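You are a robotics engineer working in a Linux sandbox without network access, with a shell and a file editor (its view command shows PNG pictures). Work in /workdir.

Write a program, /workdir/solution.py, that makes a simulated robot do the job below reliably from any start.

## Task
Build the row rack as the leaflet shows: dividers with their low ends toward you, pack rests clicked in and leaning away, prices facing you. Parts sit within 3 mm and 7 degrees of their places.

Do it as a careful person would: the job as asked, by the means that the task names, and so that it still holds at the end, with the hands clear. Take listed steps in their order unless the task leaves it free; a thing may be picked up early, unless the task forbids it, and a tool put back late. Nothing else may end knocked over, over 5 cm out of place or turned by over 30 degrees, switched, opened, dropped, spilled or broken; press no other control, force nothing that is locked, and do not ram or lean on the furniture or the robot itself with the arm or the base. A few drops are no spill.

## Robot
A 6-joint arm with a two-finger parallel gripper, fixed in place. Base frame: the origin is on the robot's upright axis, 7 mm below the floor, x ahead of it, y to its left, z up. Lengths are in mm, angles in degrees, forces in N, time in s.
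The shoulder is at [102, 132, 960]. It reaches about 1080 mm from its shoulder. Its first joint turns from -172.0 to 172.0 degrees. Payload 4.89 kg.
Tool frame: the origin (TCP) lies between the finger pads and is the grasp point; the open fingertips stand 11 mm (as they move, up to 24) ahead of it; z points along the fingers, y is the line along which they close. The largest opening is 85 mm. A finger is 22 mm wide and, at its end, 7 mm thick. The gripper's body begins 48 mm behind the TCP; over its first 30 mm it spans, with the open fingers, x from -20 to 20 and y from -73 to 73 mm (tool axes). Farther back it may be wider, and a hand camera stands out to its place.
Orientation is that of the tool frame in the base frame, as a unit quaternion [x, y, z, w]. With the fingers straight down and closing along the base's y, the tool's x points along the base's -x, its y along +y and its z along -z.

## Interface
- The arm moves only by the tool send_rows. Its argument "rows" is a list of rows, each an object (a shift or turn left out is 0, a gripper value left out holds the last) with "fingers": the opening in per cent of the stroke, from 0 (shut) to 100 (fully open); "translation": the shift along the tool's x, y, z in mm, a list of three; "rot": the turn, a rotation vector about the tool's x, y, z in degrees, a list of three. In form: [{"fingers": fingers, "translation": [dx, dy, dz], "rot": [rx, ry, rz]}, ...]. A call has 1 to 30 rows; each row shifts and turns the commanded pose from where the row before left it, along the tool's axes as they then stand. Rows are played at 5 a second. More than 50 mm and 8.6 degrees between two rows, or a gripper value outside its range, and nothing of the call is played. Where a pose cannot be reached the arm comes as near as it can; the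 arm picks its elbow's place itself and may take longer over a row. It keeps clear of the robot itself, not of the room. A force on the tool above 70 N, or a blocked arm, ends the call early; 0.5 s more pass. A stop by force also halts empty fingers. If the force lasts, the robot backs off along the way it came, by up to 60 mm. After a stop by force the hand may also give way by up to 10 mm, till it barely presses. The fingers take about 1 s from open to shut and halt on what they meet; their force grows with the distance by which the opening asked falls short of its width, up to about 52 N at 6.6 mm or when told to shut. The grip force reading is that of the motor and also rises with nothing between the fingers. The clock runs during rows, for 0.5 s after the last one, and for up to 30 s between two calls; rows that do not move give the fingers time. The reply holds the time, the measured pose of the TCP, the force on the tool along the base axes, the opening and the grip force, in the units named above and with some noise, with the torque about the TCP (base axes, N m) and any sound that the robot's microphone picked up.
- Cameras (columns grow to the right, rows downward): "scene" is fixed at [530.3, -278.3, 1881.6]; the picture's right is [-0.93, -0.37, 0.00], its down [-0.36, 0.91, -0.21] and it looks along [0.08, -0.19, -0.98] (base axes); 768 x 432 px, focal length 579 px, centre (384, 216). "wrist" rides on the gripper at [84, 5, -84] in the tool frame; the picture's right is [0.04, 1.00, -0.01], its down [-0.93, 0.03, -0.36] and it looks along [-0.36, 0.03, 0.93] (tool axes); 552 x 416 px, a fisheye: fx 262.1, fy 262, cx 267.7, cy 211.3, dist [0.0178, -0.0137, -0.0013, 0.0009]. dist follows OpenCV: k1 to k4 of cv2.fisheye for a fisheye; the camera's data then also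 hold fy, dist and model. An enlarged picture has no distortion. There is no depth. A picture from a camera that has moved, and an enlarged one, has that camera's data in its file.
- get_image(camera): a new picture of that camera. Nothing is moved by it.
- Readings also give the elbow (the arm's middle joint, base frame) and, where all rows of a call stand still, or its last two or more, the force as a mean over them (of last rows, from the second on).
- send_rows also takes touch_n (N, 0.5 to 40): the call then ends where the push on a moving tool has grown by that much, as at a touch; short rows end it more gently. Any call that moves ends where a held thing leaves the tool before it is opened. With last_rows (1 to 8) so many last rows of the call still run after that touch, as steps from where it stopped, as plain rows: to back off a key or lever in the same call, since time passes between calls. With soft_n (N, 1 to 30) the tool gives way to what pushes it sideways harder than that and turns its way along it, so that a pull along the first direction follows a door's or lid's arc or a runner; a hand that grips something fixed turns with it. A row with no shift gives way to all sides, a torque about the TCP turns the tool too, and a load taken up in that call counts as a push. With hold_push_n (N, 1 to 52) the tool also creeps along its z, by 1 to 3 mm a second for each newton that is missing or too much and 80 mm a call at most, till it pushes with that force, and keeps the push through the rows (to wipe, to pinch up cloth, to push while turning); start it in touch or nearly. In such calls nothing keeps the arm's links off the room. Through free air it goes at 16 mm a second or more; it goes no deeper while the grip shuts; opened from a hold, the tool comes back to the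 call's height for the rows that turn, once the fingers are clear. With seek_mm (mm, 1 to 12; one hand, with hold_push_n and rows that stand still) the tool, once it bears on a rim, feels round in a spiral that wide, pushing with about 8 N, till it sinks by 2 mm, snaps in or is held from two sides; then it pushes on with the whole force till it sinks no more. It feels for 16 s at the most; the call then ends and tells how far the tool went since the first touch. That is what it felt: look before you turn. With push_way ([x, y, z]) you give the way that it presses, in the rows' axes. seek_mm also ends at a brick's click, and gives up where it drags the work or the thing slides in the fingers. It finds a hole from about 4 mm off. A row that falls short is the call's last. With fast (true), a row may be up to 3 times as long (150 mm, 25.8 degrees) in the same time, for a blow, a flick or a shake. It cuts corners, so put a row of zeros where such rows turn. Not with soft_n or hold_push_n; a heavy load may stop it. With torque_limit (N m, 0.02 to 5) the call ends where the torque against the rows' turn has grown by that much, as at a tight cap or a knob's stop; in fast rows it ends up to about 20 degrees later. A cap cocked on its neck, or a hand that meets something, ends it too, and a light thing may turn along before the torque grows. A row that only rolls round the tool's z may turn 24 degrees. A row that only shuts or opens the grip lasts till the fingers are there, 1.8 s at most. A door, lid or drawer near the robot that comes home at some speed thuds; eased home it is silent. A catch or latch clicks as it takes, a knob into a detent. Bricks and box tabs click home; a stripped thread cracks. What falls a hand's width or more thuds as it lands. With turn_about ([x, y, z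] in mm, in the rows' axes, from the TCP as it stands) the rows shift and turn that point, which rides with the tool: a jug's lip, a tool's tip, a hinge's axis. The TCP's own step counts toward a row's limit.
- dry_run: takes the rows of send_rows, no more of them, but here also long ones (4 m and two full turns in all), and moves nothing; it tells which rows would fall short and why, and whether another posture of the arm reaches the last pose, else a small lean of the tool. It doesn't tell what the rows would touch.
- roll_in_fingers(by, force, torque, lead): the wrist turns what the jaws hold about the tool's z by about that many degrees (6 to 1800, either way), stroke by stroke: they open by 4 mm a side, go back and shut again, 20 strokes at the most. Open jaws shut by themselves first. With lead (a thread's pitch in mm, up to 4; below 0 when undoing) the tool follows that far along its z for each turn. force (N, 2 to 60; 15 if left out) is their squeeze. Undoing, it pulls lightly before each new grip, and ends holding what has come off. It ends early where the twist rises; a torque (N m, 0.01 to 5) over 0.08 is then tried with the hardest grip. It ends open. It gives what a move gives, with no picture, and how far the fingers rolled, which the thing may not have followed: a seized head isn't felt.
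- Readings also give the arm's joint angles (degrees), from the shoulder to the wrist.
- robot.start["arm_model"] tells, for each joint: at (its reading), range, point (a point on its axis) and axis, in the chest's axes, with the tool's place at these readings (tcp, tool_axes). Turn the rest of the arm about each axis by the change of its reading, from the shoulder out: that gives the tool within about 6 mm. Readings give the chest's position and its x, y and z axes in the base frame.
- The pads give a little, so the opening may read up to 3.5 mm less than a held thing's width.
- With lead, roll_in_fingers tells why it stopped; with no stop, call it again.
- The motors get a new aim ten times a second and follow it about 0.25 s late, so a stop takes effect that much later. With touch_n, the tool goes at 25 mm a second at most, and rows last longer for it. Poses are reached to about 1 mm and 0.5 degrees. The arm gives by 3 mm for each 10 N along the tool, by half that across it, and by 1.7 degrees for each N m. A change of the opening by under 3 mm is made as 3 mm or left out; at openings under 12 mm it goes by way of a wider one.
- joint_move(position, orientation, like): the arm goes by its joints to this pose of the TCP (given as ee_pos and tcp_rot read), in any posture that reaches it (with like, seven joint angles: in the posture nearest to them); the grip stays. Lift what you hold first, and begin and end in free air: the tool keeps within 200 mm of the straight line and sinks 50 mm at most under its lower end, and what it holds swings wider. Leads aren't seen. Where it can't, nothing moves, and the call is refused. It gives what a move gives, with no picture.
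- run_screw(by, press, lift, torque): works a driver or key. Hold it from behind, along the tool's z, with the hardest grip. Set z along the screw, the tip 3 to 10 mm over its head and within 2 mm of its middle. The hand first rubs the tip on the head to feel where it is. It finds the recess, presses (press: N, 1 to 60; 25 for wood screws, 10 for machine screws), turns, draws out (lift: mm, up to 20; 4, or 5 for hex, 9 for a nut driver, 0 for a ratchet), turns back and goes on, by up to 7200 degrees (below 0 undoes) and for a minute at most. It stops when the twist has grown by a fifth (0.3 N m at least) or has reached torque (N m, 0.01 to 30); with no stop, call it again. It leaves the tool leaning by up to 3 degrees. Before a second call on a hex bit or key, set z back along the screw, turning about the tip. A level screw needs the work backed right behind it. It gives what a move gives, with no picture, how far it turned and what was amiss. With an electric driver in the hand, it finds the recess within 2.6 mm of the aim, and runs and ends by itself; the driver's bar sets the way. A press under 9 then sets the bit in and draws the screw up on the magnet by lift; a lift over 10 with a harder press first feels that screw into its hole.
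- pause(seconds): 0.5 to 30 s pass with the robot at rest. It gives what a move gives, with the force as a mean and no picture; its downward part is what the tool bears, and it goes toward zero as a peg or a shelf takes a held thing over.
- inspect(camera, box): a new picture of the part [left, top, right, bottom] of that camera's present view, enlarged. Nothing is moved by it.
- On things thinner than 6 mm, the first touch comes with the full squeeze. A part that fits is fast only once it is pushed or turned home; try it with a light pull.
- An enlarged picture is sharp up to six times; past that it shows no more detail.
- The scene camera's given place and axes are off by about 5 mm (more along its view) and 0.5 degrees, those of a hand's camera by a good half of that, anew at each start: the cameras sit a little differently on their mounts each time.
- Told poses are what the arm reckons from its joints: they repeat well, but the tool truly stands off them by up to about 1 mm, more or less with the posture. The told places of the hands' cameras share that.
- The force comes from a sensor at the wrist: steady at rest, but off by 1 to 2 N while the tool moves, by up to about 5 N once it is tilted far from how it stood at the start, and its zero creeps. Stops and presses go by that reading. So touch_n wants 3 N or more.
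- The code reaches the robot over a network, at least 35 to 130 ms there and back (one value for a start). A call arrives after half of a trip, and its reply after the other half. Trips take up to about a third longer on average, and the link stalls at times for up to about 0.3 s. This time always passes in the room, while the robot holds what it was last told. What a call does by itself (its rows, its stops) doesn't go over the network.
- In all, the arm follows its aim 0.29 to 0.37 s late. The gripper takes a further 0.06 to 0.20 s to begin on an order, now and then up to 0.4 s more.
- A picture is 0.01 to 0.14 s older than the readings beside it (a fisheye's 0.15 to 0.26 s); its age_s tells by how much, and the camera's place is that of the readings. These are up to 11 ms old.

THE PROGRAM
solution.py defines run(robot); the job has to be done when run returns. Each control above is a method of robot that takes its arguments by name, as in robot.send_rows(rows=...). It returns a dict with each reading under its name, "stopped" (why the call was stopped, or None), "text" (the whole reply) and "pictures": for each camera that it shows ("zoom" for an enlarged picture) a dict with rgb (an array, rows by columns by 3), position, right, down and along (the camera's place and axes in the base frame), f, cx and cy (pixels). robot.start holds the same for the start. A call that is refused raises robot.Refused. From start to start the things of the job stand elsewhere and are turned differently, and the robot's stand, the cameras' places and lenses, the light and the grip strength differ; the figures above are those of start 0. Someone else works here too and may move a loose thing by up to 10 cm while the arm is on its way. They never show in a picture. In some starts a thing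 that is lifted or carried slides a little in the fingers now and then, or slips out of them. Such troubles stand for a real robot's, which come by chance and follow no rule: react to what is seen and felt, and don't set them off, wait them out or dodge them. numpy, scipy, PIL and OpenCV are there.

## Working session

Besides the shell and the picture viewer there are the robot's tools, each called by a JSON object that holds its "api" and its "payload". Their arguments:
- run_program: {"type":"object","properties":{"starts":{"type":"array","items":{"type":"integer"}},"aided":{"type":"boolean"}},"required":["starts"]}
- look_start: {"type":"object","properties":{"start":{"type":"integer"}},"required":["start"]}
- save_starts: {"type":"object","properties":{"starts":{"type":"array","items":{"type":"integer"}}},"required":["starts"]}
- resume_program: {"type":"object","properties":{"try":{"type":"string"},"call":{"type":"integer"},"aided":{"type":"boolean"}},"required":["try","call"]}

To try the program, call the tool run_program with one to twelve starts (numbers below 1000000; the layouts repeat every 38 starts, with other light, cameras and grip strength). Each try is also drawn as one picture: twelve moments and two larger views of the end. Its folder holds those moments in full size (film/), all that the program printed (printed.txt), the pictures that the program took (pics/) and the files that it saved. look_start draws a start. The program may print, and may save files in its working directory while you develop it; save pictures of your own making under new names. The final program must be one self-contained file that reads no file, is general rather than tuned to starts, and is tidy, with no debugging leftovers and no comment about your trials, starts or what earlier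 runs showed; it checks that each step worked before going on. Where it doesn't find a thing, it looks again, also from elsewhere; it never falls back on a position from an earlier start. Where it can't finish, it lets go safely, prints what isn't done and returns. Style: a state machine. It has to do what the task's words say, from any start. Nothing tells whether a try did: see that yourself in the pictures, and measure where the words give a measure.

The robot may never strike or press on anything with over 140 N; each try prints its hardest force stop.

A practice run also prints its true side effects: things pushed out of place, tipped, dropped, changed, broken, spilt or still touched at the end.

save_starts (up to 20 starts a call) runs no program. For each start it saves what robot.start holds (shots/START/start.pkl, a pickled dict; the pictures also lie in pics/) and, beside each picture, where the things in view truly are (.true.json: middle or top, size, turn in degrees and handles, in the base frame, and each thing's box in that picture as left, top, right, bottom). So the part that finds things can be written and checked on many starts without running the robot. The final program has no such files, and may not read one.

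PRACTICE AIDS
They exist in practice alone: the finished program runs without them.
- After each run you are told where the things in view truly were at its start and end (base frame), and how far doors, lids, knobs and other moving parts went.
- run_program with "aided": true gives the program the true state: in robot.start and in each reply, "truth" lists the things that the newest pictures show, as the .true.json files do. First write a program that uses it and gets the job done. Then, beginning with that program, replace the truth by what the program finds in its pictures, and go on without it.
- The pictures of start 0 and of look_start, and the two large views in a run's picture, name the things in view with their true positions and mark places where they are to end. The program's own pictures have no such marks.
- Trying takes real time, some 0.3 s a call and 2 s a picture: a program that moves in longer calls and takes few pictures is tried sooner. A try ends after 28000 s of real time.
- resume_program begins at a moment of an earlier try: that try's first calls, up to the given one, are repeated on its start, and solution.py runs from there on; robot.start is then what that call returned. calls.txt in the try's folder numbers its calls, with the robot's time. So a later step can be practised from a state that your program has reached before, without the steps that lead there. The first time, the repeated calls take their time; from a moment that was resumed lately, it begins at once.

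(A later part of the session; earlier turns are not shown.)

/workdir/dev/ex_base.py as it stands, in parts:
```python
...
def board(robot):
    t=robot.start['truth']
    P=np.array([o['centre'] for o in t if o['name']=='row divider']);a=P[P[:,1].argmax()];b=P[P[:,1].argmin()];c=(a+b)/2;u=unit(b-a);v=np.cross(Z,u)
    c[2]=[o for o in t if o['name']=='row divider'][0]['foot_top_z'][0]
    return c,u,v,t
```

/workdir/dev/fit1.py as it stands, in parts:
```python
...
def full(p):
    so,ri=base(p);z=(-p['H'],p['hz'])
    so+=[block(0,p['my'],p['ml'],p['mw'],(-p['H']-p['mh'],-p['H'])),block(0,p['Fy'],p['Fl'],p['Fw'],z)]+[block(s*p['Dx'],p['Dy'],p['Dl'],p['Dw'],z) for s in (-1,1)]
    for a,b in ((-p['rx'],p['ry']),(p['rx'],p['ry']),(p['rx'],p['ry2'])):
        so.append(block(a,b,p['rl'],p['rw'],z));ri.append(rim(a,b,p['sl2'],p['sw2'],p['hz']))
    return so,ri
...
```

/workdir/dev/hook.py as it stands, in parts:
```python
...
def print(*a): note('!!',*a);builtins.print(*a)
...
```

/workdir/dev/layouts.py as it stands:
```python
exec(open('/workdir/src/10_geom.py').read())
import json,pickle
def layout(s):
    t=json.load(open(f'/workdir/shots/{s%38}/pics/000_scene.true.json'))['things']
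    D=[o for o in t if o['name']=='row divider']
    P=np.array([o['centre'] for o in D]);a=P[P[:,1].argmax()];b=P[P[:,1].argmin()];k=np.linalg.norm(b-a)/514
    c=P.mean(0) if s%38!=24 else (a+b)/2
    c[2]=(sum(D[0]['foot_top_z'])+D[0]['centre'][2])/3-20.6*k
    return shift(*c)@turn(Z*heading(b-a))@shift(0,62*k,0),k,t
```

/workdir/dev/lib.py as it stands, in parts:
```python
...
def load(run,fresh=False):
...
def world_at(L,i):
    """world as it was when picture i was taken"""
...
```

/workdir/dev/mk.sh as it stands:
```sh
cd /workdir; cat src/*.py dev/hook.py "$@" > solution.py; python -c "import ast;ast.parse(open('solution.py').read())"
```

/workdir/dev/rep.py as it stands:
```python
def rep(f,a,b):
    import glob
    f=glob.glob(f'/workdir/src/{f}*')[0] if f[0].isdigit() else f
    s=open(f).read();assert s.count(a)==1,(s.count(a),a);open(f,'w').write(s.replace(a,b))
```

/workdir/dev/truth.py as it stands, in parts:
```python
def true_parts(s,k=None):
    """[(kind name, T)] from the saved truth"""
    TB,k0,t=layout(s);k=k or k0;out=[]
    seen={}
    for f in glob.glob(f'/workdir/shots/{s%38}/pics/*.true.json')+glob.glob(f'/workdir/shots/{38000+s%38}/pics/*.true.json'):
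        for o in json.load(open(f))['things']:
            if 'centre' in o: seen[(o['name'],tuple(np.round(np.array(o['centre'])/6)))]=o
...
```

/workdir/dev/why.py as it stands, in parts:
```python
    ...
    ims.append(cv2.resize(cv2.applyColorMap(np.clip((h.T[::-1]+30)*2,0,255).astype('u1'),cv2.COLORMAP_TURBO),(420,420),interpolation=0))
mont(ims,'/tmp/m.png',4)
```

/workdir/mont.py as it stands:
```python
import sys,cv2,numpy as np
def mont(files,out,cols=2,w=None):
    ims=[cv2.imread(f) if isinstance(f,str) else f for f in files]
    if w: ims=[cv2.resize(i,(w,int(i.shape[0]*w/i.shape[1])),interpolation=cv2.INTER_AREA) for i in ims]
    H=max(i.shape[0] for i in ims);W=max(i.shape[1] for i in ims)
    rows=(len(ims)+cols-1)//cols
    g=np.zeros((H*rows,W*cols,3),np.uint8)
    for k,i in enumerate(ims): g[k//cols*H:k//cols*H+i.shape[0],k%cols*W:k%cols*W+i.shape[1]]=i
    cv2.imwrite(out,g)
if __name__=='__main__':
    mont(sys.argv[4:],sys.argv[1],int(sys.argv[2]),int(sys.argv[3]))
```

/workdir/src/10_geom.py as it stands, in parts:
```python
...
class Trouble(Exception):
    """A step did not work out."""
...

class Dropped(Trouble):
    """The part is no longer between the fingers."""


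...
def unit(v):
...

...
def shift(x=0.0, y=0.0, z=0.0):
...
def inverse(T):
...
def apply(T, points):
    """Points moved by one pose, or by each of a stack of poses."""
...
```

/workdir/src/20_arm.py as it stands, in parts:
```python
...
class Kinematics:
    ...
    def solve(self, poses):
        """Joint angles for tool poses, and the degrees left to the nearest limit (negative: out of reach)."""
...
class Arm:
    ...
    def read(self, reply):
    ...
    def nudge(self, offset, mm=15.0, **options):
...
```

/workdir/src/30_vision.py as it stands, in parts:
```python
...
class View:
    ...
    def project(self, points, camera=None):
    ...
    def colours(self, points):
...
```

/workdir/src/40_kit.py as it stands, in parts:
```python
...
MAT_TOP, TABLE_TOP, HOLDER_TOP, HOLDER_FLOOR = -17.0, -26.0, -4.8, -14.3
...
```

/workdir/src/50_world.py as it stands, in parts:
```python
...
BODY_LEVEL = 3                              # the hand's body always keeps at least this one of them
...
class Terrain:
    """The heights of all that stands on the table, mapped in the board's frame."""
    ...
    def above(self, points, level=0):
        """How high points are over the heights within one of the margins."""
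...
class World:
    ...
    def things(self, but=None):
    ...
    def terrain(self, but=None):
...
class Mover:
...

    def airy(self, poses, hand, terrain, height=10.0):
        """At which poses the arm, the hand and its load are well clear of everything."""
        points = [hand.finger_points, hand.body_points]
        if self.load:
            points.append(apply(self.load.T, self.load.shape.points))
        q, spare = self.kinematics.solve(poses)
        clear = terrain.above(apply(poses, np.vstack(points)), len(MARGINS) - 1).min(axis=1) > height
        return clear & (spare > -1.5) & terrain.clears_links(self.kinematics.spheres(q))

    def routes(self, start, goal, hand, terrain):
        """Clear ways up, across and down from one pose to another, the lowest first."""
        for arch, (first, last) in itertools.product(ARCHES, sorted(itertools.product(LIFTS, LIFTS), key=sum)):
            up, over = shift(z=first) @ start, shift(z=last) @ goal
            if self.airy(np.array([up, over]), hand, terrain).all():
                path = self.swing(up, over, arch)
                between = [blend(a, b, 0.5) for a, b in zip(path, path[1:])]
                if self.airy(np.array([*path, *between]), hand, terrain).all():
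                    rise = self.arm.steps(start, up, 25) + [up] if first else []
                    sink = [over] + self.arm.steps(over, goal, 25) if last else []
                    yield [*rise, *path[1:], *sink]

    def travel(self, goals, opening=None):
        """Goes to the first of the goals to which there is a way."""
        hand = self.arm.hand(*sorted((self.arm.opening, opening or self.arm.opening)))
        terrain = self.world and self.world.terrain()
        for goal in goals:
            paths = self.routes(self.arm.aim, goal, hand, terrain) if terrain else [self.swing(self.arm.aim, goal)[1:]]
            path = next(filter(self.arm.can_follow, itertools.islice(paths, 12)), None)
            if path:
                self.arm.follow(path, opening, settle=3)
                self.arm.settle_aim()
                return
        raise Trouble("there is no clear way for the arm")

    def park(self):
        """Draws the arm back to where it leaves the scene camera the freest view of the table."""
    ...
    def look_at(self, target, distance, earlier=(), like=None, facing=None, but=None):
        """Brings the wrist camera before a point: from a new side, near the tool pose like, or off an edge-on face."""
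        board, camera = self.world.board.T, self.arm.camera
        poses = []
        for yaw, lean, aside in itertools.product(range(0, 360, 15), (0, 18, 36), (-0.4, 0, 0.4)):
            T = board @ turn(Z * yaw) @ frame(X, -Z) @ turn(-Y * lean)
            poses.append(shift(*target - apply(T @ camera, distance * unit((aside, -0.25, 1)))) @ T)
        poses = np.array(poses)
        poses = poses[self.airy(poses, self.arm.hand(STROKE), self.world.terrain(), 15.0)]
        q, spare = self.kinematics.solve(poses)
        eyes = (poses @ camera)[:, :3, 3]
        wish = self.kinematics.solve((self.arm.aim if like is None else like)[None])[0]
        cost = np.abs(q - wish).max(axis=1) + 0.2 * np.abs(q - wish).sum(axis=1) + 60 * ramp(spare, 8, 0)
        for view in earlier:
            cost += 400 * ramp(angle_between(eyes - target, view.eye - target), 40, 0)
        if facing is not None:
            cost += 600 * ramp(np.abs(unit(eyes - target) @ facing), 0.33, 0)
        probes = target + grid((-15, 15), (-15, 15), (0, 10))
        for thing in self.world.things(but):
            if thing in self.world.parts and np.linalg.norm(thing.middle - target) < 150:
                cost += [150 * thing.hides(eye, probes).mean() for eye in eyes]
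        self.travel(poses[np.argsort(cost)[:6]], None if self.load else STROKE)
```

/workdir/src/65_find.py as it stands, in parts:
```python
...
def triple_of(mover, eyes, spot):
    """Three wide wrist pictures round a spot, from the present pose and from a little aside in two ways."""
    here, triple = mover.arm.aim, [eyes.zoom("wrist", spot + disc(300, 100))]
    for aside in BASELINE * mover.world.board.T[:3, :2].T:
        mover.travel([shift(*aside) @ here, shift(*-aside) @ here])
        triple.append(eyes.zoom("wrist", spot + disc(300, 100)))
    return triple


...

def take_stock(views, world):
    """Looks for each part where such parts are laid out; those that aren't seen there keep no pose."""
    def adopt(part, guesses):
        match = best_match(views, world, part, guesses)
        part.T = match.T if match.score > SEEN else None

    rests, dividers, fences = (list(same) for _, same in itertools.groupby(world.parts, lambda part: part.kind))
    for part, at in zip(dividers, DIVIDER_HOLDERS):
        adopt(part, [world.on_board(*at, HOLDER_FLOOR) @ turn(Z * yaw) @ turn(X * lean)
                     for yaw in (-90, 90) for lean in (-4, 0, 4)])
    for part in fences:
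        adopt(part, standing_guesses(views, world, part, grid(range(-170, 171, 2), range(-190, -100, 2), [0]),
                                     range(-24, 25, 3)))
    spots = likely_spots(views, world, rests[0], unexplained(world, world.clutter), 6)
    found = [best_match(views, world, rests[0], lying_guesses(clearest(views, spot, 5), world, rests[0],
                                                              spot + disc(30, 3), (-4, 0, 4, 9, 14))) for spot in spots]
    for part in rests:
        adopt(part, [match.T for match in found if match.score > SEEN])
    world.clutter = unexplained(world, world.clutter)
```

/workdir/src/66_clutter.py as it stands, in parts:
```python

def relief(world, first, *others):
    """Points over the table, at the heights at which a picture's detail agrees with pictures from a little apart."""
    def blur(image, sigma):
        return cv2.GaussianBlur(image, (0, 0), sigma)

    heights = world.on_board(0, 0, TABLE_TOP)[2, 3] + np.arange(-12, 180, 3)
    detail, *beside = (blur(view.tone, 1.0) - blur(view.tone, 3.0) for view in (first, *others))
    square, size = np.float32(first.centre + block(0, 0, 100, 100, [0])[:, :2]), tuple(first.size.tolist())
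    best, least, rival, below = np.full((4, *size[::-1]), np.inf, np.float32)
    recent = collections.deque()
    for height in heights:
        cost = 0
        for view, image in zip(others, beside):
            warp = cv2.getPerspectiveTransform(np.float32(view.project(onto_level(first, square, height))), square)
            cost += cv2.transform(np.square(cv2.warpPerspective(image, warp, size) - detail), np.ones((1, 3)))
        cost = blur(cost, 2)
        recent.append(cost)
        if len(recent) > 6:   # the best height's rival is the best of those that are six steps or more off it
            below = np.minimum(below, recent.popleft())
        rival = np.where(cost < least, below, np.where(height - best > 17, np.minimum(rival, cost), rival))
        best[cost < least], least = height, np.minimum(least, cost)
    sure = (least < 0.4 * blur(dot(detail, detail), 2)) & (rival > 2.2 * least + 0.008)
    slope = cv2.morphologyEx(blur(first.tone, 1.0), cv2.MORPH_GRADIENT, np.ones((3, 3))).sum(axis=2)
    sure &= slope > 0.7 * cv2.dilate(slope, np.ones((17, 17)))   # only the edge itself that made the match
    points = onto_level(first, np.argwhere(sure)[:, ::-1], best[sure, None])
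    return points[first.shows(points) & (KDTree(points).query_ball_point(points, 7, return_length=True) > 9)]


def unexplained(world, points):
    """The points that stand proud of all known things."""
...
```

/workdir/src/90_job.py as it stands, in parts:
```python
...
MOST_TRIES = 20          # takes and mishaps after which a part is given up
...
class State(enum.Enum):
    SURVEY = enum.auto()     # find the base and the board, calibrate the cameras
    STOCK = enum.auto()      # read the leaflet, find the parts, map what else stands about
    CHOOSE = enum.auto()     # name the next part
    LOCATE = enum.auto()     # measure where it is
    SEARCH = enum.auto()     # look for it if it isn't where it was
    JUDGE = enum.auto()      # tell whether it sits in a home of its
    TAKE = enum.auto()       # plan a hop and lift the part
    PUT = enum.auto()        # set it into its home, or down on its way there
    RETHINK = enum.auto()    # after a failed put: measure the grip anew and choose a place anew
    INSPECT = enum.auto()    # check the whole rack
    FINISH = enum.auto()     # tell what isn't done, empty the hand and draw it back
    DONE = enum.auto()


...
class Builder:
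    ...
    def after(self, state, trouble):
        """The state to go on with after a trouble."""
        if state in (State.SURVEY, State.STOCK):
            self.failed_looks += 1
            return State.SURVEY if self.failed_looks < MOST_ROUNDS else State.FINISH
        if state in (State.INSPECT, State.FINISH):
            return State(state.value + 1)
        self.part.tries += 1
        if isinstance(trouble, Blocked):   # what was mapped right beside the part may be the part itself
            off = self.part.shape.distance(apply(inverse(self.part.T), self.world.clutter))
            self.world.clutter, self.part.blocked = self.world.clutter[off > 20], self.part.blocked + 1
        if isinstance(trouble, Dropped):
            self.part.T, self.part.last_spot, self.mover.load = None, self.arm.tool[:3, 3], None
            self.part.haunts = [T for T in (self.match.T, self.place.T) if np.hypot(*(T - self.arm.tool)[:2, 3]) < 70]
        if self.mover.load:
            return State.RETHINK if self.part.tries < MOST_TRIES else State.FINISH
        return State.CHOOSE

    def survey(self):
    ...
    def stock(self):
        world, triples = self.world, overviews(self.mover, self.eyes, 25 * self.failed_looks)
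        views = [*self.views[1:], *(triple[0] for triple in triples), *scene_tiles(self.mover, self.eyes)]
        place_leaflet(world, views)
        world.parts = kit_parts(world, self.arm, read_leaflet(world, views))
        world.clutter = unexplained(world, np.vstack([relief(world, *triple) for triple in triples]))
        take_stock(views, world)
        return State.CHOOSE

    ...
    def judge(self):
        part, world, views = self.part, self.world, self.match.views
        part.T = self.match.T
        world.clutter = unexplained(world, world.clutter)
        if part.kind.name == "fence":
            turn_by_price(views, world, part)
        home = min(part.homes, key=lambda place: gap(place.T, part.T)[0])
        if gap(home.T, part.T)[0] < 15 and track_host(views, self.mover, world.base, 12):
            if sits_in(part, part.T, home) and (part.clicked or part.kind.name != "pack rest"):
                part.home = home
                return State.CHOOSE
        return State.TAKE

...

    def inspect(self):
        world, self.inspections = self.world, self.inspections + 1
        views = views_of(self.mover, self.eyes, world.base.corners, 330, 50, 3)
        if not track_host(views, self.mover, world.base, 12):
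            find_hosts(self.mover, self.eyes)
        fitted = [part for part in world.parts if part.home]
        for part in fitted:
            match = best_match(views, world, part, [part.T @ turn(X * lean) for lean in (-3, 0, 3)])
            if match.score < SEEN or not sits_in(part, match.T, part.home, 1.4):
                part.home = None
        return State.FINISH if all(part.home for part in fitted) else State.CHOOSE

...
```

```bash
cd /workdir && cat > /tmp/a.py <<'E'
exec(open('/workdir/dev/lib.py').read())
from scipy.sparse.csgraph import connected_components
R=pickle.load(open('/tmp/relief.pkl','rb'));rows=[]
for run,pts in R.items():
    L=load(run);idx=[i for i,e in enumerate(L['log']) if e['tag']=='stock'];w,_=world_at(L,idx[-1]+1)
    src=np.concatenate([np.full(len(p),k) for k,p in enumerate(pts)]);P=np.vstack(pts)
    ab=Terrain(w.board.T,TABLE_TOP*w.scale,w.things()).above(P,BODY_LEVEL);m=ab>7
    P,src,ab=P[m],src[m],ab[m];Q=apply(inverse(w.board.T),P)
    t=KDTree(P);n,lab=connected_components(t.sparse_distance_matrix(t,8))
    print(run,len(P),n)
    for k in range(n):
        q=Q[lab==k];c=q.mean(0)
        onb=abs(c[0])<290 and -178<c[1]<112
        if onb: print('    on board',c.round(),'n',len(q),'ext %.0f'%np.linalg.norm(np.ptp(q[:,:2],axis=0)),'h %.0f'%ab[lab==k].max(),'triples',len(set(src[lab==k])))
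E
python /tmp/a.py
```

```text
028_start38002 6161 83
    on board [  27. -164.    1.] n 1 ext 0 h 18 triples 1
    on board [   6. -163.    1.] n 1 ext 0 h 18 triples 1
    on board [-149. -145.    7.] n 1 ext 0 h 10 triples 1
    on board [  85. -150.   10.] n 129 ext 70 h 15 triples 1
    on board [  28. -143.   10.] n 28 ext 26 h 15 triples 2
    on board [  54. -132.    8.] n 20 ext 11 h 12 triples 1
    on board [  86. -129.   39.] n 88 ext 50 h 14 triples 1
    on board [-259.  -99.   18.] n 4 ext 2 h 21 triples 1
    on board [-20. -58.   8.] n 96 ext 39 h 11 triples 1
    on board [ 94. -64.  14.] n 225 ext 75 h 33 triples 1
    on board [-71. -53.   8.] n 8 ext 6 h 8 triples 1
    on board [-86. -53.   8.] n 4 ext 4 h 8 triples 1
    on board [165. -27.  -7.] n 23 ext 39 h 9 triples 1
    on board [190. -34.  37.] n 31 ext 19 h 42 triples 1
    on board [-51.  51.   8.] n 7 ext 9 h 8 triples 1
    on board [240. -22.  11.] n 4 ext 4 h 12 triples 1
    on board [-165.  -38.   -4.] n 1 ext 0 h 12 triples 1
    on board [ 125. -136.    7.] n 1 ext 0 h 9 triples 1
    on board [165. -52.  10.] n 21 ext 16 h 30 triples 1
    on board [41. 69. -4.] n 2 ext 5 h 13 triples 1
    on board [96. 68. -4.] n 1 ext 0 h 12 triples 1
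    on board [-180.  -98.    4.] n 55 ext 44 h 21 triples 1
    on board [-180.  -40.    5.] n 49 ext 48 h 24 triples 1
    on board [-149.  -35.    8.] n 2 ext 2 h 8 triples 1
    on board [-149.  -25.    8.] n 1 ext 0 h 8 triples 1
    on board [-196.   47.    1.] n 16 ext 15 h 19 triples 1
028_start38009 6876 46
    on board [-262.    3.   -6.] n 2 ext 1 h 12 triples 1
    on board [-141.   74.   -6.] n 10 ext 21 h 12 triples 1
    on board [-78.  75.  -6.] n 89 ext 99 h 12 triples 1
    on board [-8. 74. -6.] n 13 ext 11 h 12 triples 1
    on board [175.  69.  -6.] n 2 ext 2 h 12 triples 1
    on board [ -56. -144.    7.] n 5 ext 6 h 11 triples 1
    on board [67. 73. -6.] n 7 ext 9 h 12 triples 1
    on board [90. 74. -6.] n 1 ext 0 h 12 triples 1
    on board [134.  74.  -6.] n 5 ext 6 h 12 triples 1
028_start38012 1694 64
    on board [-281. -114.    7.] n 2 ext 1 h 8 triples 1
    on board [-229. -100.    7.] n 4 ext 2 h 8 triples 1
    on board [   9. -171.   -9.] n 2 ext 1 h 9 triples 1
    on board [  43. -170.   -9.] n 7 ext 6 h 9 triples 1
    on board [  27. -170.   -9.] n 1 ext 0 h 9 triples 1
    on board [ -91. -164.    7.] n 1 ext 0 h 9 triples 1
    on board [-131.  -77.   -9.] n 2 ext 2 h 9 triples 1
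    on board [-143.  -77.   -9.] n 4 ext 4 h 9 triples 1
028_start38014 2096 41
    on board [  -9. -152.    8.] n 10 ext 13 h 12 triples 1
    on board [-223.  -79.    7.] n 51 ext 29 h 11 triples 1
    on board [205. -82.   7.] n 1 ext 0 h 8 triples 1
    on board [ -32. -151.    7.] n 2 ext 1 h 9 triples 1
    on board [ 62. -34.  18.] n 7 ext 6 h 19 triples 1
028_start38015 8059 162
    on board [ -46. -135.    6.] n 932 ext 332 h 11 triples 3
    on board [-276. -120.    6.] n 5 ext 4 h 7 triples 1
    on board [192. -78.  -6.] n 1 ext 0 h 11 triples 1
    on board [-198.  -66.    6.] n 469 ext 117 h 10 triples 3
    on board [194. -63.  -9.] n 7 ext 8 h 8 triples 1
    on board [-93.  71.  -3.] n 1 ext 0 h 15 triples 1
    on board [-255.   62.    4.] n 81 ext 27 h 9 triples 3
    on board [-122. -144.   39.] n 273 ext 85 h 8 triples 1
    on board [  -6. -144.   39.] n 178 ext 74 h 11 triples 1
    on board [-212. -121.    6.] n 6 ext 5 h 7 triples 1
    on board [-255. -121.    8.] n 7 ext 6 h 10 triples 1
    on board [ 67. -65.   9.] n 32 ext 27 h 8 triples 1
    on board [ 24. -64.   9.] n 4 ext 4 h 8 triples 1
    on board [ -7. -64.   9.] n 54 ext 40 h 8 triples 1
    on board [-45. -64.   9.] n 8 ext 6 h 8 triples 1
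    on board [-107.  -64.    9.] n 7 ext 4 h 8 triples 1
    on board [-163.  -17.    9.] n 178 ext 114 h 9 triples 2
    on board [ 73. -51.   9.] n 36 ext 25 h 8 triples 1
    on board [-108.  -52.    9.] n 51 ext 27 h 9 triples 1
    on board [-142.  -54.    9.] n 16 ext 16 h 9 triples 1
    on board [  6. -50.   9.] n 21 ext 28 h 8 triples 1
    on board [-28. -50.   9.] n 14 ext 13 h 8 triples 1
    on board [-50. -24.   9.] n 9 ext 6 h 9 triples 1
    on board [-253.   -6.    6.] n 34 ext 29 h 8 triples 1
    on board [-52.   9.   9.] n 31 ext 20 h 9 triples 2
    on board [-94.  16.   9.] n 28 ext 16 h 9 triples 2
    on board [-113.   14.    9.] n 13 ext 8 h 9 triples 1
    on board [107.  26.   9.] n 3 ext 3 h 9 triples 1
    on board [-52.  46.   9.] n 44 ext 15 h 9 triples 2
    on board [-216.   52.    4.] n 41 ext 22 h 24 triples 2
    on board [107.  62.   9.] n 11 ext 10 h 9 triples 1
    on board [-165.   54.    9.] n 2 ext 2 h 9 triples 1
    on board [-108.   63.    9.] n 13 ext 10 h 9 triples 1
    on board [ 220. -141.    3.] n 95 ext 28 h 23 triples 2
    on board [ 229. -156.    2.] n 35 ext 16 h 7 triples 2
    on board [ 178. -145.    7.] n 56 ext 21 h 11 triples 3
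    on board [ 244. -148.    2.] n 11 ext 5 h 7 triples 1
    on board [ 247. -138.    2.] n 8 ext 4 h 7 triples 1
    on board [-131. -131.   -6.] n 8 ext 3 h 11 triples 1
    on board [-156. -130.   -6.] n 19 ext 9 h 11 triples 1
    on board [-104. -131.   -8.] n 22 ext 18 h 11 triples 1
    on board [ -24. -131.   -6.] n 4 ext 2 h 11 triples 1
    on board [ -45. -131.   -9.] n 1 ext 0 h 8 triples 1
    on board [ 137. -130.   -7.] n 15 ext 6 h 11 triples 1
    on board [  83. -131.   -9.] n 1 ext 0 h 8 triples 1
    on board [ 196. -113.    8.] n 41 ext 16 h 26 triples 1
    on board [196. -90.   9.] n 20 ext 10 h 29 triples 1
    on board [209. -45.  48.] n 151 ext 56 h 61 triples 2
    on board [196. -67.   9.] n 1 ext 0 h 10 triples 1
    on board [207. -66.   9.] n 1 ext 0 h 10 triples 1
    on board [157.  -4.   9.] n 546 ext 123 h 9 triples 2
    on board [52.  9.  9.] n 220 ext 105 h 9 triples 2
    on board [196. -27.   9.] n 62 ext 36 h 29 triples 1
    on board [-53. -45.   9.] n 1 ext 0 h 8 triples 1
    on board [254. -31.  12.] n 22 ext 20 h 13 triples 1
    on board [206. -33.  12.] n 1 ext 0 h 13 triples 1
    on board [256. -21.  33.] n 18 ext 8 h 16 triples 1
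    on board [217.  -6.   9.] n 4 ext 3 h 10 triples 1
    on board [197.   7.  -6.] n 2 ext 1 h 11 triples 1
    on board [268.  10.   3.] n 7 ext 4 h 8 triples 1
    on board [207.  18.  21.] n 40 ext 23 h 15 triples 1
    on board [196.  23.  18.] n 31 ext 18 h 13 triples 1
    on board [11. 18.  9.] n 10 ext 9 h 9 triples 1
    on board [-8. 20.  9.] n 15 ext 16 h 9 triples 1
    on board [95. 24.  9.] n 9 ext 8 h 9 triples 1
    on board [269.  27.   3.] n 2 ext 1 h 8 triples 1
    on board [214.  63.   4.] n 49 ext 29 h 24 triples 1
    on board [245.  62.   4.] n 24 ext 15 h 11 triples 2
    on board [226.  69.   3.] n 1 ext 0 h 8 triples 1
    on board [262. -92.  62.] n 215 ext 36 h 14 triples 3
    on board [275. -93.   8.] n 5 ext 2 h 10 triples 1
    on board [260. -41.  40.] n 2 ext 6 h 8 triples 2
    on board [258.  63.   3.] n 18 ext 14 h 8 triples 1
    on board [ 231. -175.    2.] n 26 ext 17 h 7 triples 1
    on board [ 248. -174.    2.] n 3 ext 2 h 7 triples 1
    on board [ 260. -160.    2.] n 8 ext 4 h 7 triples 1
    on board [ 243. -124.    8.] n 2 ext 1 h 9 triples 1
    on board [149. -55.   9.] n 7 ext 6 h 8 triples 1
    on board [132. -54.   9.] n 2 ext 1 h 8 triples 1
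    on board [ 210. -107.   68.] n 6 ext 6 h 9 triples 1
028_start38018 1947 53
    on board [ 202. -163.    1.] n 2 ext 2 h 18 triples 1
    on board [-136. -161.   -7.] n 11 ext 7 h 12 triples 1
    on board [ 202. -145.    1.] n 5 ext 5 h 18 triples 1
    on board [-47. -93.  -4.] n 127 ext 26 h 18 triples 4
    on board [126.   6.   7.] n 9 ext 11 h 7 triples 1
    on board [ -2. -41.   7.] n 10 ext 10 h 7 triples 1
    on board [-275. -118.   -8.] n 2 ext 1 h 9 triples 1
    on board [-32. -93.  -8.] n 5 ext 10 h 9 triples 1
    on board [ 171. -107.    4.] n 152 ext 27 h 27 triples 5
    on board [-43. -74.  -6.] n 11 ext 4 h 12 triples 1
    on board [231. -26.  84.] n 33 ext 18 h 89 triples 1
    on board [-215.  -57.   40.] n 1 ext 0 h 41 triples 1
    on board [-213.   -8.   28.] n 2 ext 2 h 32 triples 1
    on board [146.  76.  -8.] n 2 ext 2 h 9 triples 1
    on board [124.  76.  -5.] n 1 ext 0 h 12 triples 1
    on board [101.  77.  -6.] n 8 ext 11 h 12 triples 1
    on board [72. 76. -5.] n 7 ext 11 h 12 triples 1
    on board [31. 77. -8.] n 5 ext 5 h 9 triples 1
028_start38021 3241 62
    on board [ 201. -152.    1.] n 22 ext 25 h 17 triples 1
    on board [184. -88.   4.] n 10 ext 15 h 20 triples 1
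    on board [184. -48.   4.] n 27 ext 47 h 21 triples 1
    on board [245. -30.  35.] n 5 ext 8 h 38 triples 1
    on board [216.  99.  -8.] n 15 ext 11 h 9 triples 1
    on board [-153.   91.  144.] n 11 ext 6 h 163 triples 1
    on board [168.  37.  -7.] n 11 ext 12 h 12 triples 1
    on board [225. 103.   1.] n 1 ext 0 h 7 triples 1
    on board [ -54. -138.    8.] n 5 ext 6 h 12 triples 1
    on board [244. -80.  10.] n 10 ext 16 h 14 triples 1
    on board [ 96. -68.   4.] n 26 ext 36 h 21 triples 1
    on board [-167.  -13.   -6.] n 38 ext 63 h 13 triples 1
    on board [27. 53.  8.] n 2 ext 2 h 7 triples 1
029_start38008 2256 44
    on board [  1. -56.   7.] n 4 ext 6 h 7 triples 1
    on board [-81.  71.  -5.] n 6 ext 9 h 12 triples 1
    on board [-106.   71.   -5.] n 8 ext 12 h 12 triples 1
    on board [-222.  -75.    9.] n 13 ext 13 h 11 triples 1
    on board [217. -78.  10.] n 1 ext 0 h 11 triples 1
    on board [-186.  -97.    4.] n 18 ext 32 h 21 triples 1
    on board [-186.  -61.    4.] n 2 ext 2 h 21 triples 1
    on board [-186.  -21.    4.] n 3 ext 4 h 21 triples 1
    on board [-153.   -8.    7.] n 7 ext 7 h 7 triples 1
029_start38010 1861 55
    on board [219. -26.  25.] n 1 ext 0 h 26 triples 1
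    on board [218. -15.  19.] n 1 ext 0 h 20 triples 1
    on board [219. -89.  10.] n 1 ext 0 h 11 triples 1
    on board [219. -63.  53.] n 6 ext 7 h 56 triples 1
    on board [170. -37.   7.] n 6 ext 4 h 24 triples 1
    on board [-188.  -85.    4.] n 1 ext 0 h 21 triples 1
    on board [-188.  -65.    4.] n 3 ext 4 h 21 triples 1
029_start38011 4021 75
    on board [-104. -162.   -8.] n 7 ext 9 h 9 triples 1
    on board [ 128. -165.   -4.] n 18 ext 9 h 15 triples 1
    on board [ -51. -157.    7.] n 5 ext 3 h 9 triples 1
    on board [ 234. -155.    4.] n 6 ext 4 h 8 triples 1
    on board [-221. -123.    7.] n 1 ext 0 h 8 triples 1
    on board [ 247. -122.    7.] n 1 ext 0 h 8 triples 1
    on board [180. -86.  -1.] n 680 ext 69 h 39 triples 6
    on board [  68. -140.    7.] n 1 ext 0 h 9 triples 1
    on board [195. -64.   7.] n 6 ext 4 h 8 triples 1
    on board [200. -89.  19.] n 12 ext 18 h 23 triples 1
    on board [248. -37.  52.] n 1 ext 0 h 53 triples 1
    on board [170. -39.  25.] n 3 ext 7 h 42 triples 1
    on board [-189.  -42.    4.] n 3 ext 4 h 21 triples 1
029_start38013 2405 39
    on board [-228.  -30.    6.] n 4 ext 2 h 7 triples 1
    on board [-228.  -18.    6.] n 2 ext 1 h 7 triples 1
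    on board [-1. 73. -6.] n 3 ext 3 h 12 triples 1
    on board [ 58. -42.   9.] n 1 ext 0 h 9 triples 1
029_start38015 1905 46
    on board [-268.  -21.   17.] n 3 ext 3 h 20 triples 1
    on board [ 144. -128.   -9.] n 1 ext 0 h 8 triples 1
    on board [ 221. -119.    6.] n 4 ext 2 h 7 triples 1
029_start38016 2142 67
    on board [-23.  70.  -5.] n 3 ext 4 h 12 triples 1
    on board [ -3. -64.  86.] n 13 ext 6 h 85 triples 1
    on board [  4.  38. 143.] n 5 ext 7 h 145 triples 1
    on board [ -99. -136.    8.] n 3 ext 2 h 10 triples 1
    on board [ 179. -140.    2.] n 2 ext 6 h 19 triples 1
    on board [59.  1.  8.] n 143 ext 86 h 7 triples 1
    on board [156. -32.   8.] n 3 ext 4 h 8 triples 1
    on board [166.  14.   5.] n 9 ext 32 h 21 triples 1
    on board [87. 56.  8.] n 1 ext 0 h 7 triples 1
    on board [142.  56.   8.] n 7 ext 6 h 8 triples 1
    on board [124.  56.   8.] n 2 ext 2 h 8 triples 1
029_start38017 2096 44
    on board [-230.  -97.    6.] n 12 ext 8 h 7 triples 1
    on board [-231.  -79.    6.] n 26 ext 8 h 10 triples 1
    on board [-229.  -61.    7.] n 10 ext 5 h 10 triples 1
    on board [-152.   97.  141.] n 10 ext 5 h 159 triples 1
    on board [ 121. -173.   21.] n 19 ext 13 h 42 triples 1
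    on board [-175.  -25.   -6.] n 25 ext 60 h 12 triples 1
029_start38019 4201 65
    on board [-109. -168.   -8.] n 1 ext 0 h 9 triples 1
    on board [  95. -165.   34.] n 16 ext 21 h 8 triples 1
    on board [  75. -165.   34.] n 3 ext 3 h 8 triples 1
    on board [ -98. -166.   34.] n 15 ext 17 h 8 triples 1
    on board [-219.  -77.    7.] n 8 ext 4 h 8 triples 1
    on board [-218.  -51.    8.] n 33 ext 20 h 11 triples 1
    on board [32. 69. -4.] n 3 ext 3 h 12 triples 1
    on board [19. 69. -4.] n 4 ext 4 h 12 triples 1
    on board [ 2. 69. -4.] n 2 ext 1 h 12 triples 1
    on board [ -50. -138.   10.] n 2 ext 2 h 12 triples 1
    on board [-180. -128.   -5.] n 1 ext 0 h 12 triples 1
    on board [241.   2.  -7.] n 3 ext 3 h 9 triples 1
    on board [-217.  -27.   25.] n 11 ext 10 h 26 triples 1
029_start38020 2642 66
    on board [-101. -169.   -9.] n 1 ext 0 h 9 triples 1
    on board [ 107. -169.   -9.] n 2 ext 1 h 9 triples 1
    on board [ -19. -135.   57.] n 8 ext 2 h 59 triples 1
    on board [-92. -95.  -9.] n 1 ext 0 h 9 triples 1
    on board [   3. -132.   63.] n 12 ext 9 h 65 triples 1
    on board [ 70. -71.  84.] n 12 ext 7 h 84 triples 1
    on board [ 45. -70.  84.] n 33 ext 13 h 84 triples 1
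    on board [162.  35. 130.] n 22 ext 7 h 132 triples 1
    on board [ -53. -145.    9.] n 1 ext 0 h 11 triples 1
    on board [  73. -144.    9.] n 1 ext 0 h 12 triples 1
    on board [257. -77.  11.] n 5 ext 4 h 13 triples 1
029_start38022 1516 34
    on board [  73. -143.   28.] n 2 ext 1 h 8 triples 1
    on board [217. -84.  52.] n 1 ext 0 h 53 triples 1
    on board [262. -10.  14.] n 5 ext 7 h 17 triples 1
    on board [ 125. -143.   31.] n 122 ext 78 h 10 triples 2
    on board [-185.  -85.    4.] n 4 ext 4 h 21 triples 1
029_start38023 10063 67
    on board [ 236. -130.    4.] n 5 ext 3 h 9 triples 1
    on board [89. 11.  7.] n 1 ext 0 h 7 triples 1
    on board [-281.   52.    5.] n 1 ext 0 h 16 triples 1
    on board [20. 60.  8.] n 3 ext 2 h 7 triples 1
    on board [ 246. -109.   13.] n 3 ext 1 h 14 triples 1
    on board [244. -59.  38.] n 3 ext 3 h 41 triples 1
029_start38025 3095 88
    on board [ 204. -153.    1.] n 4 ext 5 h 18 triples 1
    on board [187. -92.   4.] n 5 ext 8 h 21 triples 1
    on board [187. -66.   4.] n 5 ext 11 h 21 triples 1
    on board [219. -88.  25.] n 2 ext 2 h 26 triples 1
    on board [188. -37.   4.] n 3 ext 7 h 21 triples 1
    on board [-219.  -63.    7.] n 5 ext 3 h 8 triples 1
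    on board [219. -31.  49.] n 4 ext 4 h 50 triples 1
    on board [169. -38.   7.] n 5 ext 6 h 24 triples 1
    on board [ -15. -163.   -8.] n 11 ext 9 h 9 triples 1
    on board [ -20. -151.    7.] n 4 ext 4 h 9 triples 1
    on board [ 110. -159.    7.] n 12 ext 8 h 24 triples 1
    on board [  65. -137.    7.] n 1 ext 0 h 9 triples 1
    on board [105. -70.   7.] n 2 ext 1 h 24 triples 1
    on board [242. -12.   7.] n 20 ext 16 h 8 triples 1
    on board [101.  19.   7.] n 3 ext 3 h 7 triples 1
```

```bash
cd /workdir && cat >> src/66_clutter.py <<'E'


def clutter_in(world, triples):
    """Points on unknown things: those near a spot on which the reliefs of two triples of pictures agree."""
    clouds = [unexplained(world, relief(world, *triple)) for triple in triples]
    points = np.vstack(clouds)
    votes = sum(KDTree(cloud).query_ball_point(points, 9, return_length=True) > 2 for cloud in clouds)
    return points[KDTree(points[votes > 1]).query_ball_point(points, 25, return_length=True) > 0]
E
cat > /tmp/a.py <<'E'
exec(open('/workdir/dev/lib.py').read())
R=pickle.load(open('/tmp/relief.pkl','rb'));ims=[]
for run,pts in R.items():
    if run[-2:] not in sys.argv[1].split() or run=='028_start38015': continue
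    L=load(run);idx=[i for i,e in enumerate(L['log']) if e['tag']=='stock'];w,_=world_at(L,idx[-1]+1)
    relief=lambda w,k:pts[k]
    K=clutter_in(w,[(k,) for k in range(7)]);A=unexplained(w,np.vstack(pts))
    tiles=[L['view'](i) for i in idx[-4:]]
    S=1.8;gx,gy=np.meshgrid(np.arange(-470,760,S),np.arange(300,-450,-S));G=apply(w.board.T,np.stack([gx,gy,0*gx-15],-1).reshape(-1,3))
    im=np.zeros((len(G),3))
    for v in [L['view'](0)]+tiles:
        uv=v.project(G);m=np.all((uv>0)&(uv<v.size-1),1);im[m]=v.colours(G[m])
    im=np.ascontiguousarray((255*(im.clip(0,255)/255)**.7).reshape(*gx.shape,3)[:,:,::-1].astype('u1'))
    for P,c in ((A,(0,0,255)),(K,(0,255,0))):
        for q in apply(inverse(w.board.T),P): cv2.circle(im,(int((q[0]+470)/S),int((300-q[1])/S)),1,c,-1)
    cv2.putText(im,run,(3,18),0,.6,(0,255,255),1);ims.append(im)
mont(ims,'/tmp/m.png',3)
E
python /tmp/a.py "02 09 18 21 11 16 19 20 23"
```

```text
(no output)
```

View /tmp/m.png

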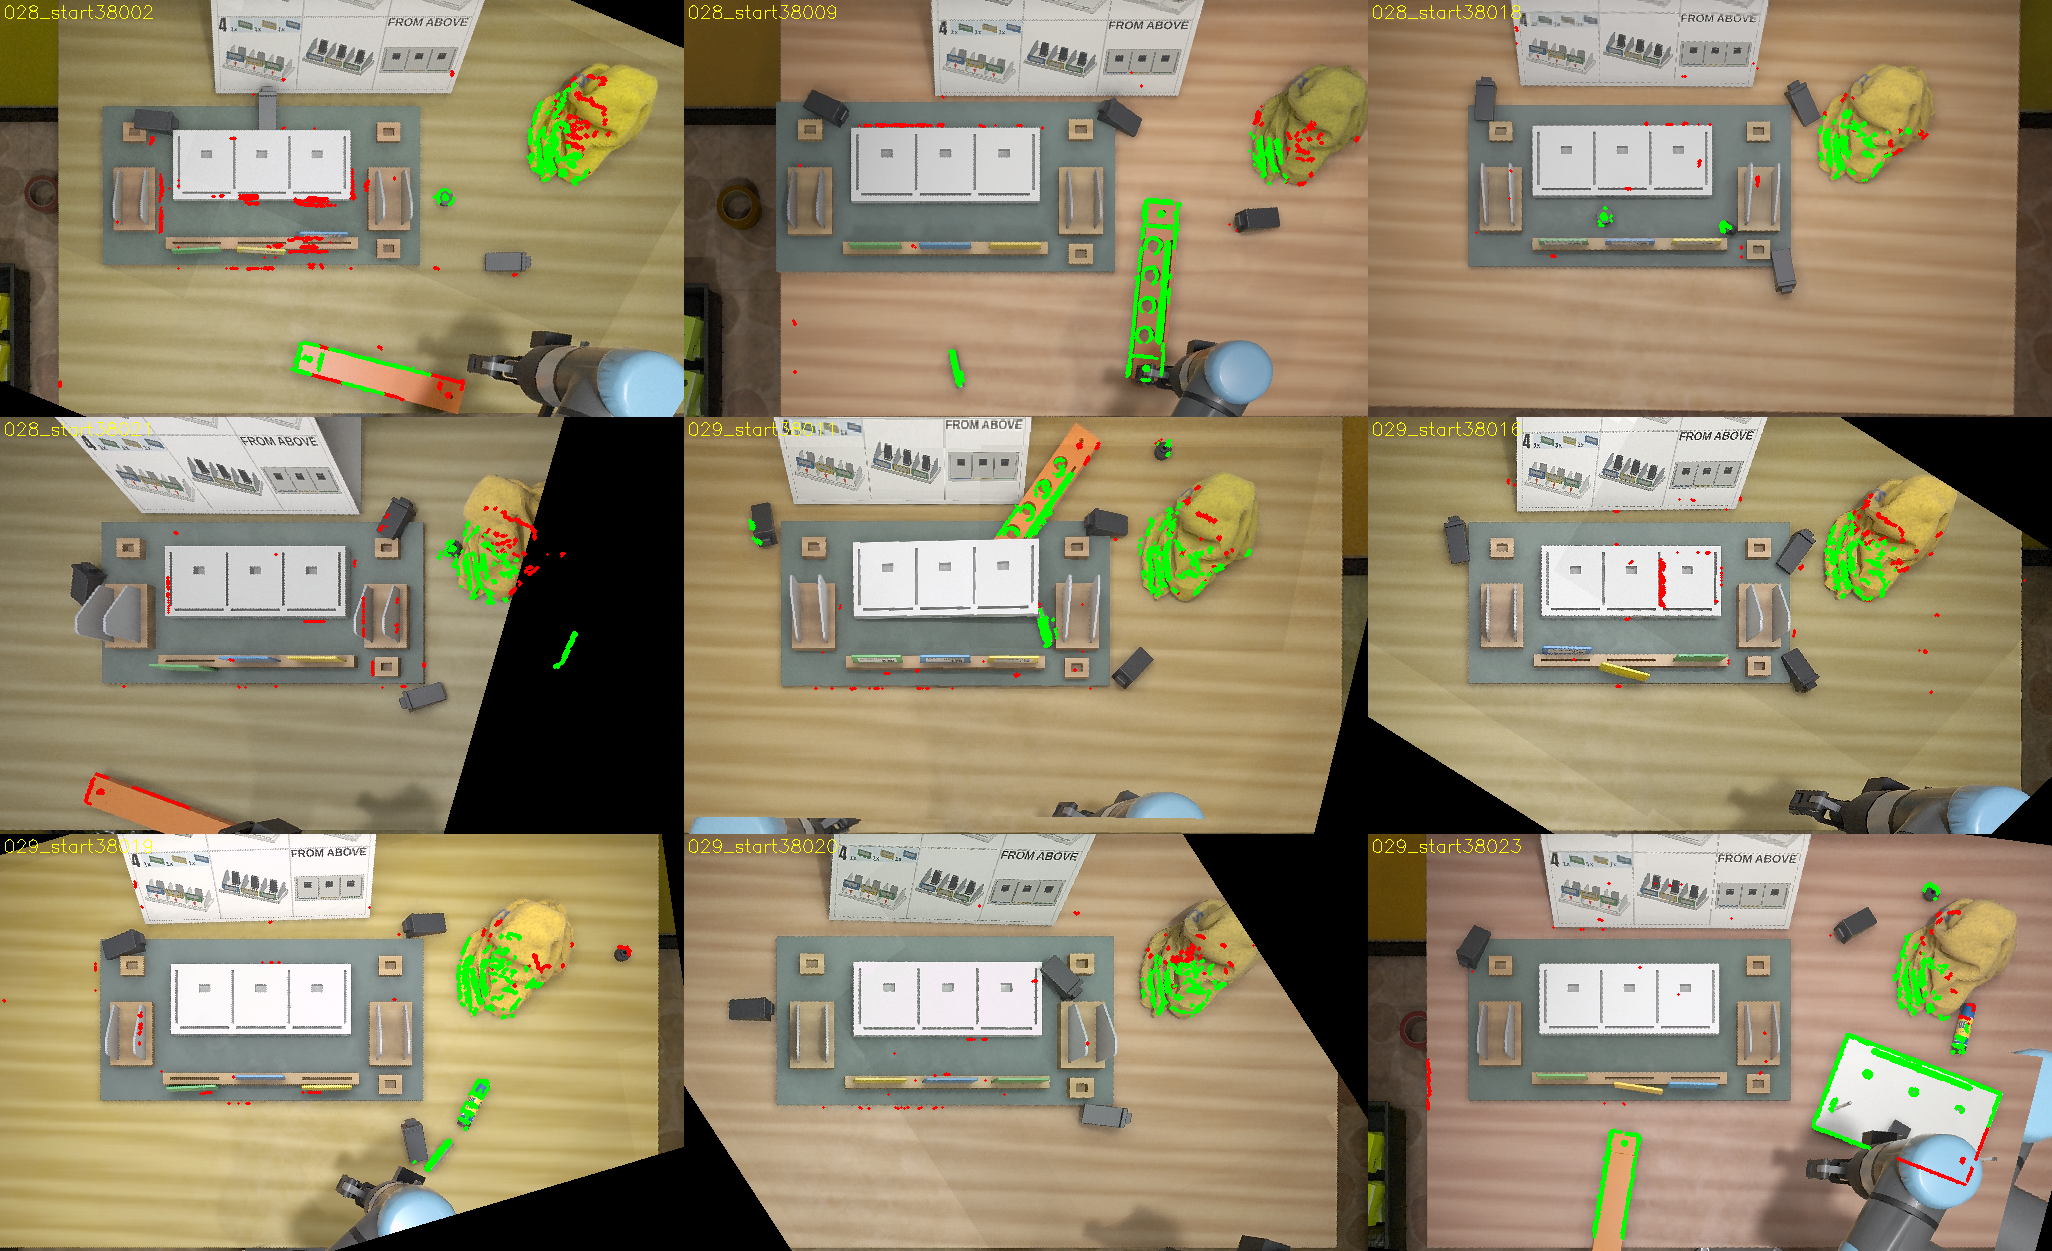

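```bash
cd /workdir && cat > /tmp/e.py <<'E'
exec(open('dev/rep.py').read())
s=open('src/66_clutter.py').read();s=s[:s.index('def clutter_in')]+'''def clutter_in(world, reliefs):
    """Points on unknown things: those that adjoin a spot on which two reliefs agree."""
    reliefs = [unexplained(world, points) for points in reliefs]
    points = np.vstack(reliefs)
    real = sum(neighbours(points, some, 9) > 2 for some in reliefs) > 1
    for _ in range(3):
        real = neighbours(points, points[real], 18) > 0
    return points[real]
''';open('src/66_clutter.py','w').write(s)
rep('66','(KDTree(points).query_ball_point(points, 7, return_length=True) > 9)','(neighbours(points, points, 7) > 9)')
rep('66','''def relief(world''','''def neighbours(points, among, radius):
    return KDTree(among).query_ball_point(points, radius, return_length=True)


def relief(world''')
rep('65','def take_stock(views, world):','def take_stock(views, world, raised):')
rep('65','unexplained(world, world.clutter), 6)','unexplained(world, raised), 6)')
rep('65','''SEEN])
    world.clutter = unexplained(world, world.clutter)
''','''SEEN])
''')
rep('90','''        world.clutter = unexplained(world, np.vstack([relief(world, *triple) for triple in triples]))
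        take_stock(views, world)
''','''        reliefs = [relief(world, *triple) for triple in triples]
        take_stock(views, world, np.vstack(reliefs))
        world.clutter = clutter_in(world, reliefs)
''')
rep('10','''class Dropped(''','''class Stuck(Trouble):
    """There is no clear way for the arm."""


class Dropped(''')
rep('50','def airy(self, poses, hand, terrain, height=10.0):','def airy(self, poses, hand, terrain, height=15.0, least_spare=1.0):')
rep('50','(spare > -1.5)','(spare > least_spare)')
rep('50','''        for arch, (first, last) in''','''        needs = hand, terrain, 10.0, min(self.kinematics.solve(start[None])[1][0], 0) - 1.5
        for arch, (first, last) in''')
rep('50','np.array([up, over]), hand, terrain)','np.array([up, over]), *needs)')
rep('50','*between]), hand, terrain)','*between]), *needs)')
rep('50','self.world.terrain(), 15.0)','self.world.terrain())')
rep('50','raise Trouble("there is no clear way','raise Stuck("there is no clear way')
rep('65','''        mover.travel([shift(*aside) @ here, shift(*-aside) @ here])
''','''        goals = np.array([shift(*aside) @ here, shift(*-aside) @ here])
        mover.travel(goals[np.argsort(-mover.kinematics.solve(goals)[1])])
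''')
rep('90','''    INSPECT = enum''','''    WITHDRAW = enum.auto()   # where the arm finds no way: rise by feel and draw back
    INSPECT = enum''')
rep('90','''        if self.mover.load:
            return State.RETHINK if self.part.tries < MOST_TRIES else State.FINISH
        return State.CHOOSE
''','''        return State.WITHDRAW if isinstance(trouble, Stuck) and state is not State.WITHDRAW else self.go_on()

    def go_on(self):
        if self.mover.load:
            return State.RETHINK if self.part.tries < MOST_TRIES else State.FINISH
        return State.CHOOSE
''')
rep('90','''    def inspect(self):''','''    def withdraw(self):
        self.arm.nudge(50 * Z + 20 * unit(self.arm.kinematics.origin - self.arm.tool[:3, 3]), touch_n=8)
        self.mover.park()
        return self.go_on()

    def inspect(self):''')
E
python /tmp/e.py && sh dev/mk.sh && python - <<'E'
exec(open('/workdir/dev/lib.py').read())
print(neighbours(np.zeros((3,3)),np.zeros((0,3)),5), neighbours(np.zeros((0,3)),np.zeros((0,3)),5))
L=load('029_start38023');w,p=world_at(L,76)
print(clutter_in(w,[np.zeros((0,3))]*3).shape)
E
```

```text
[0 0 0] []
(0, 3)
```

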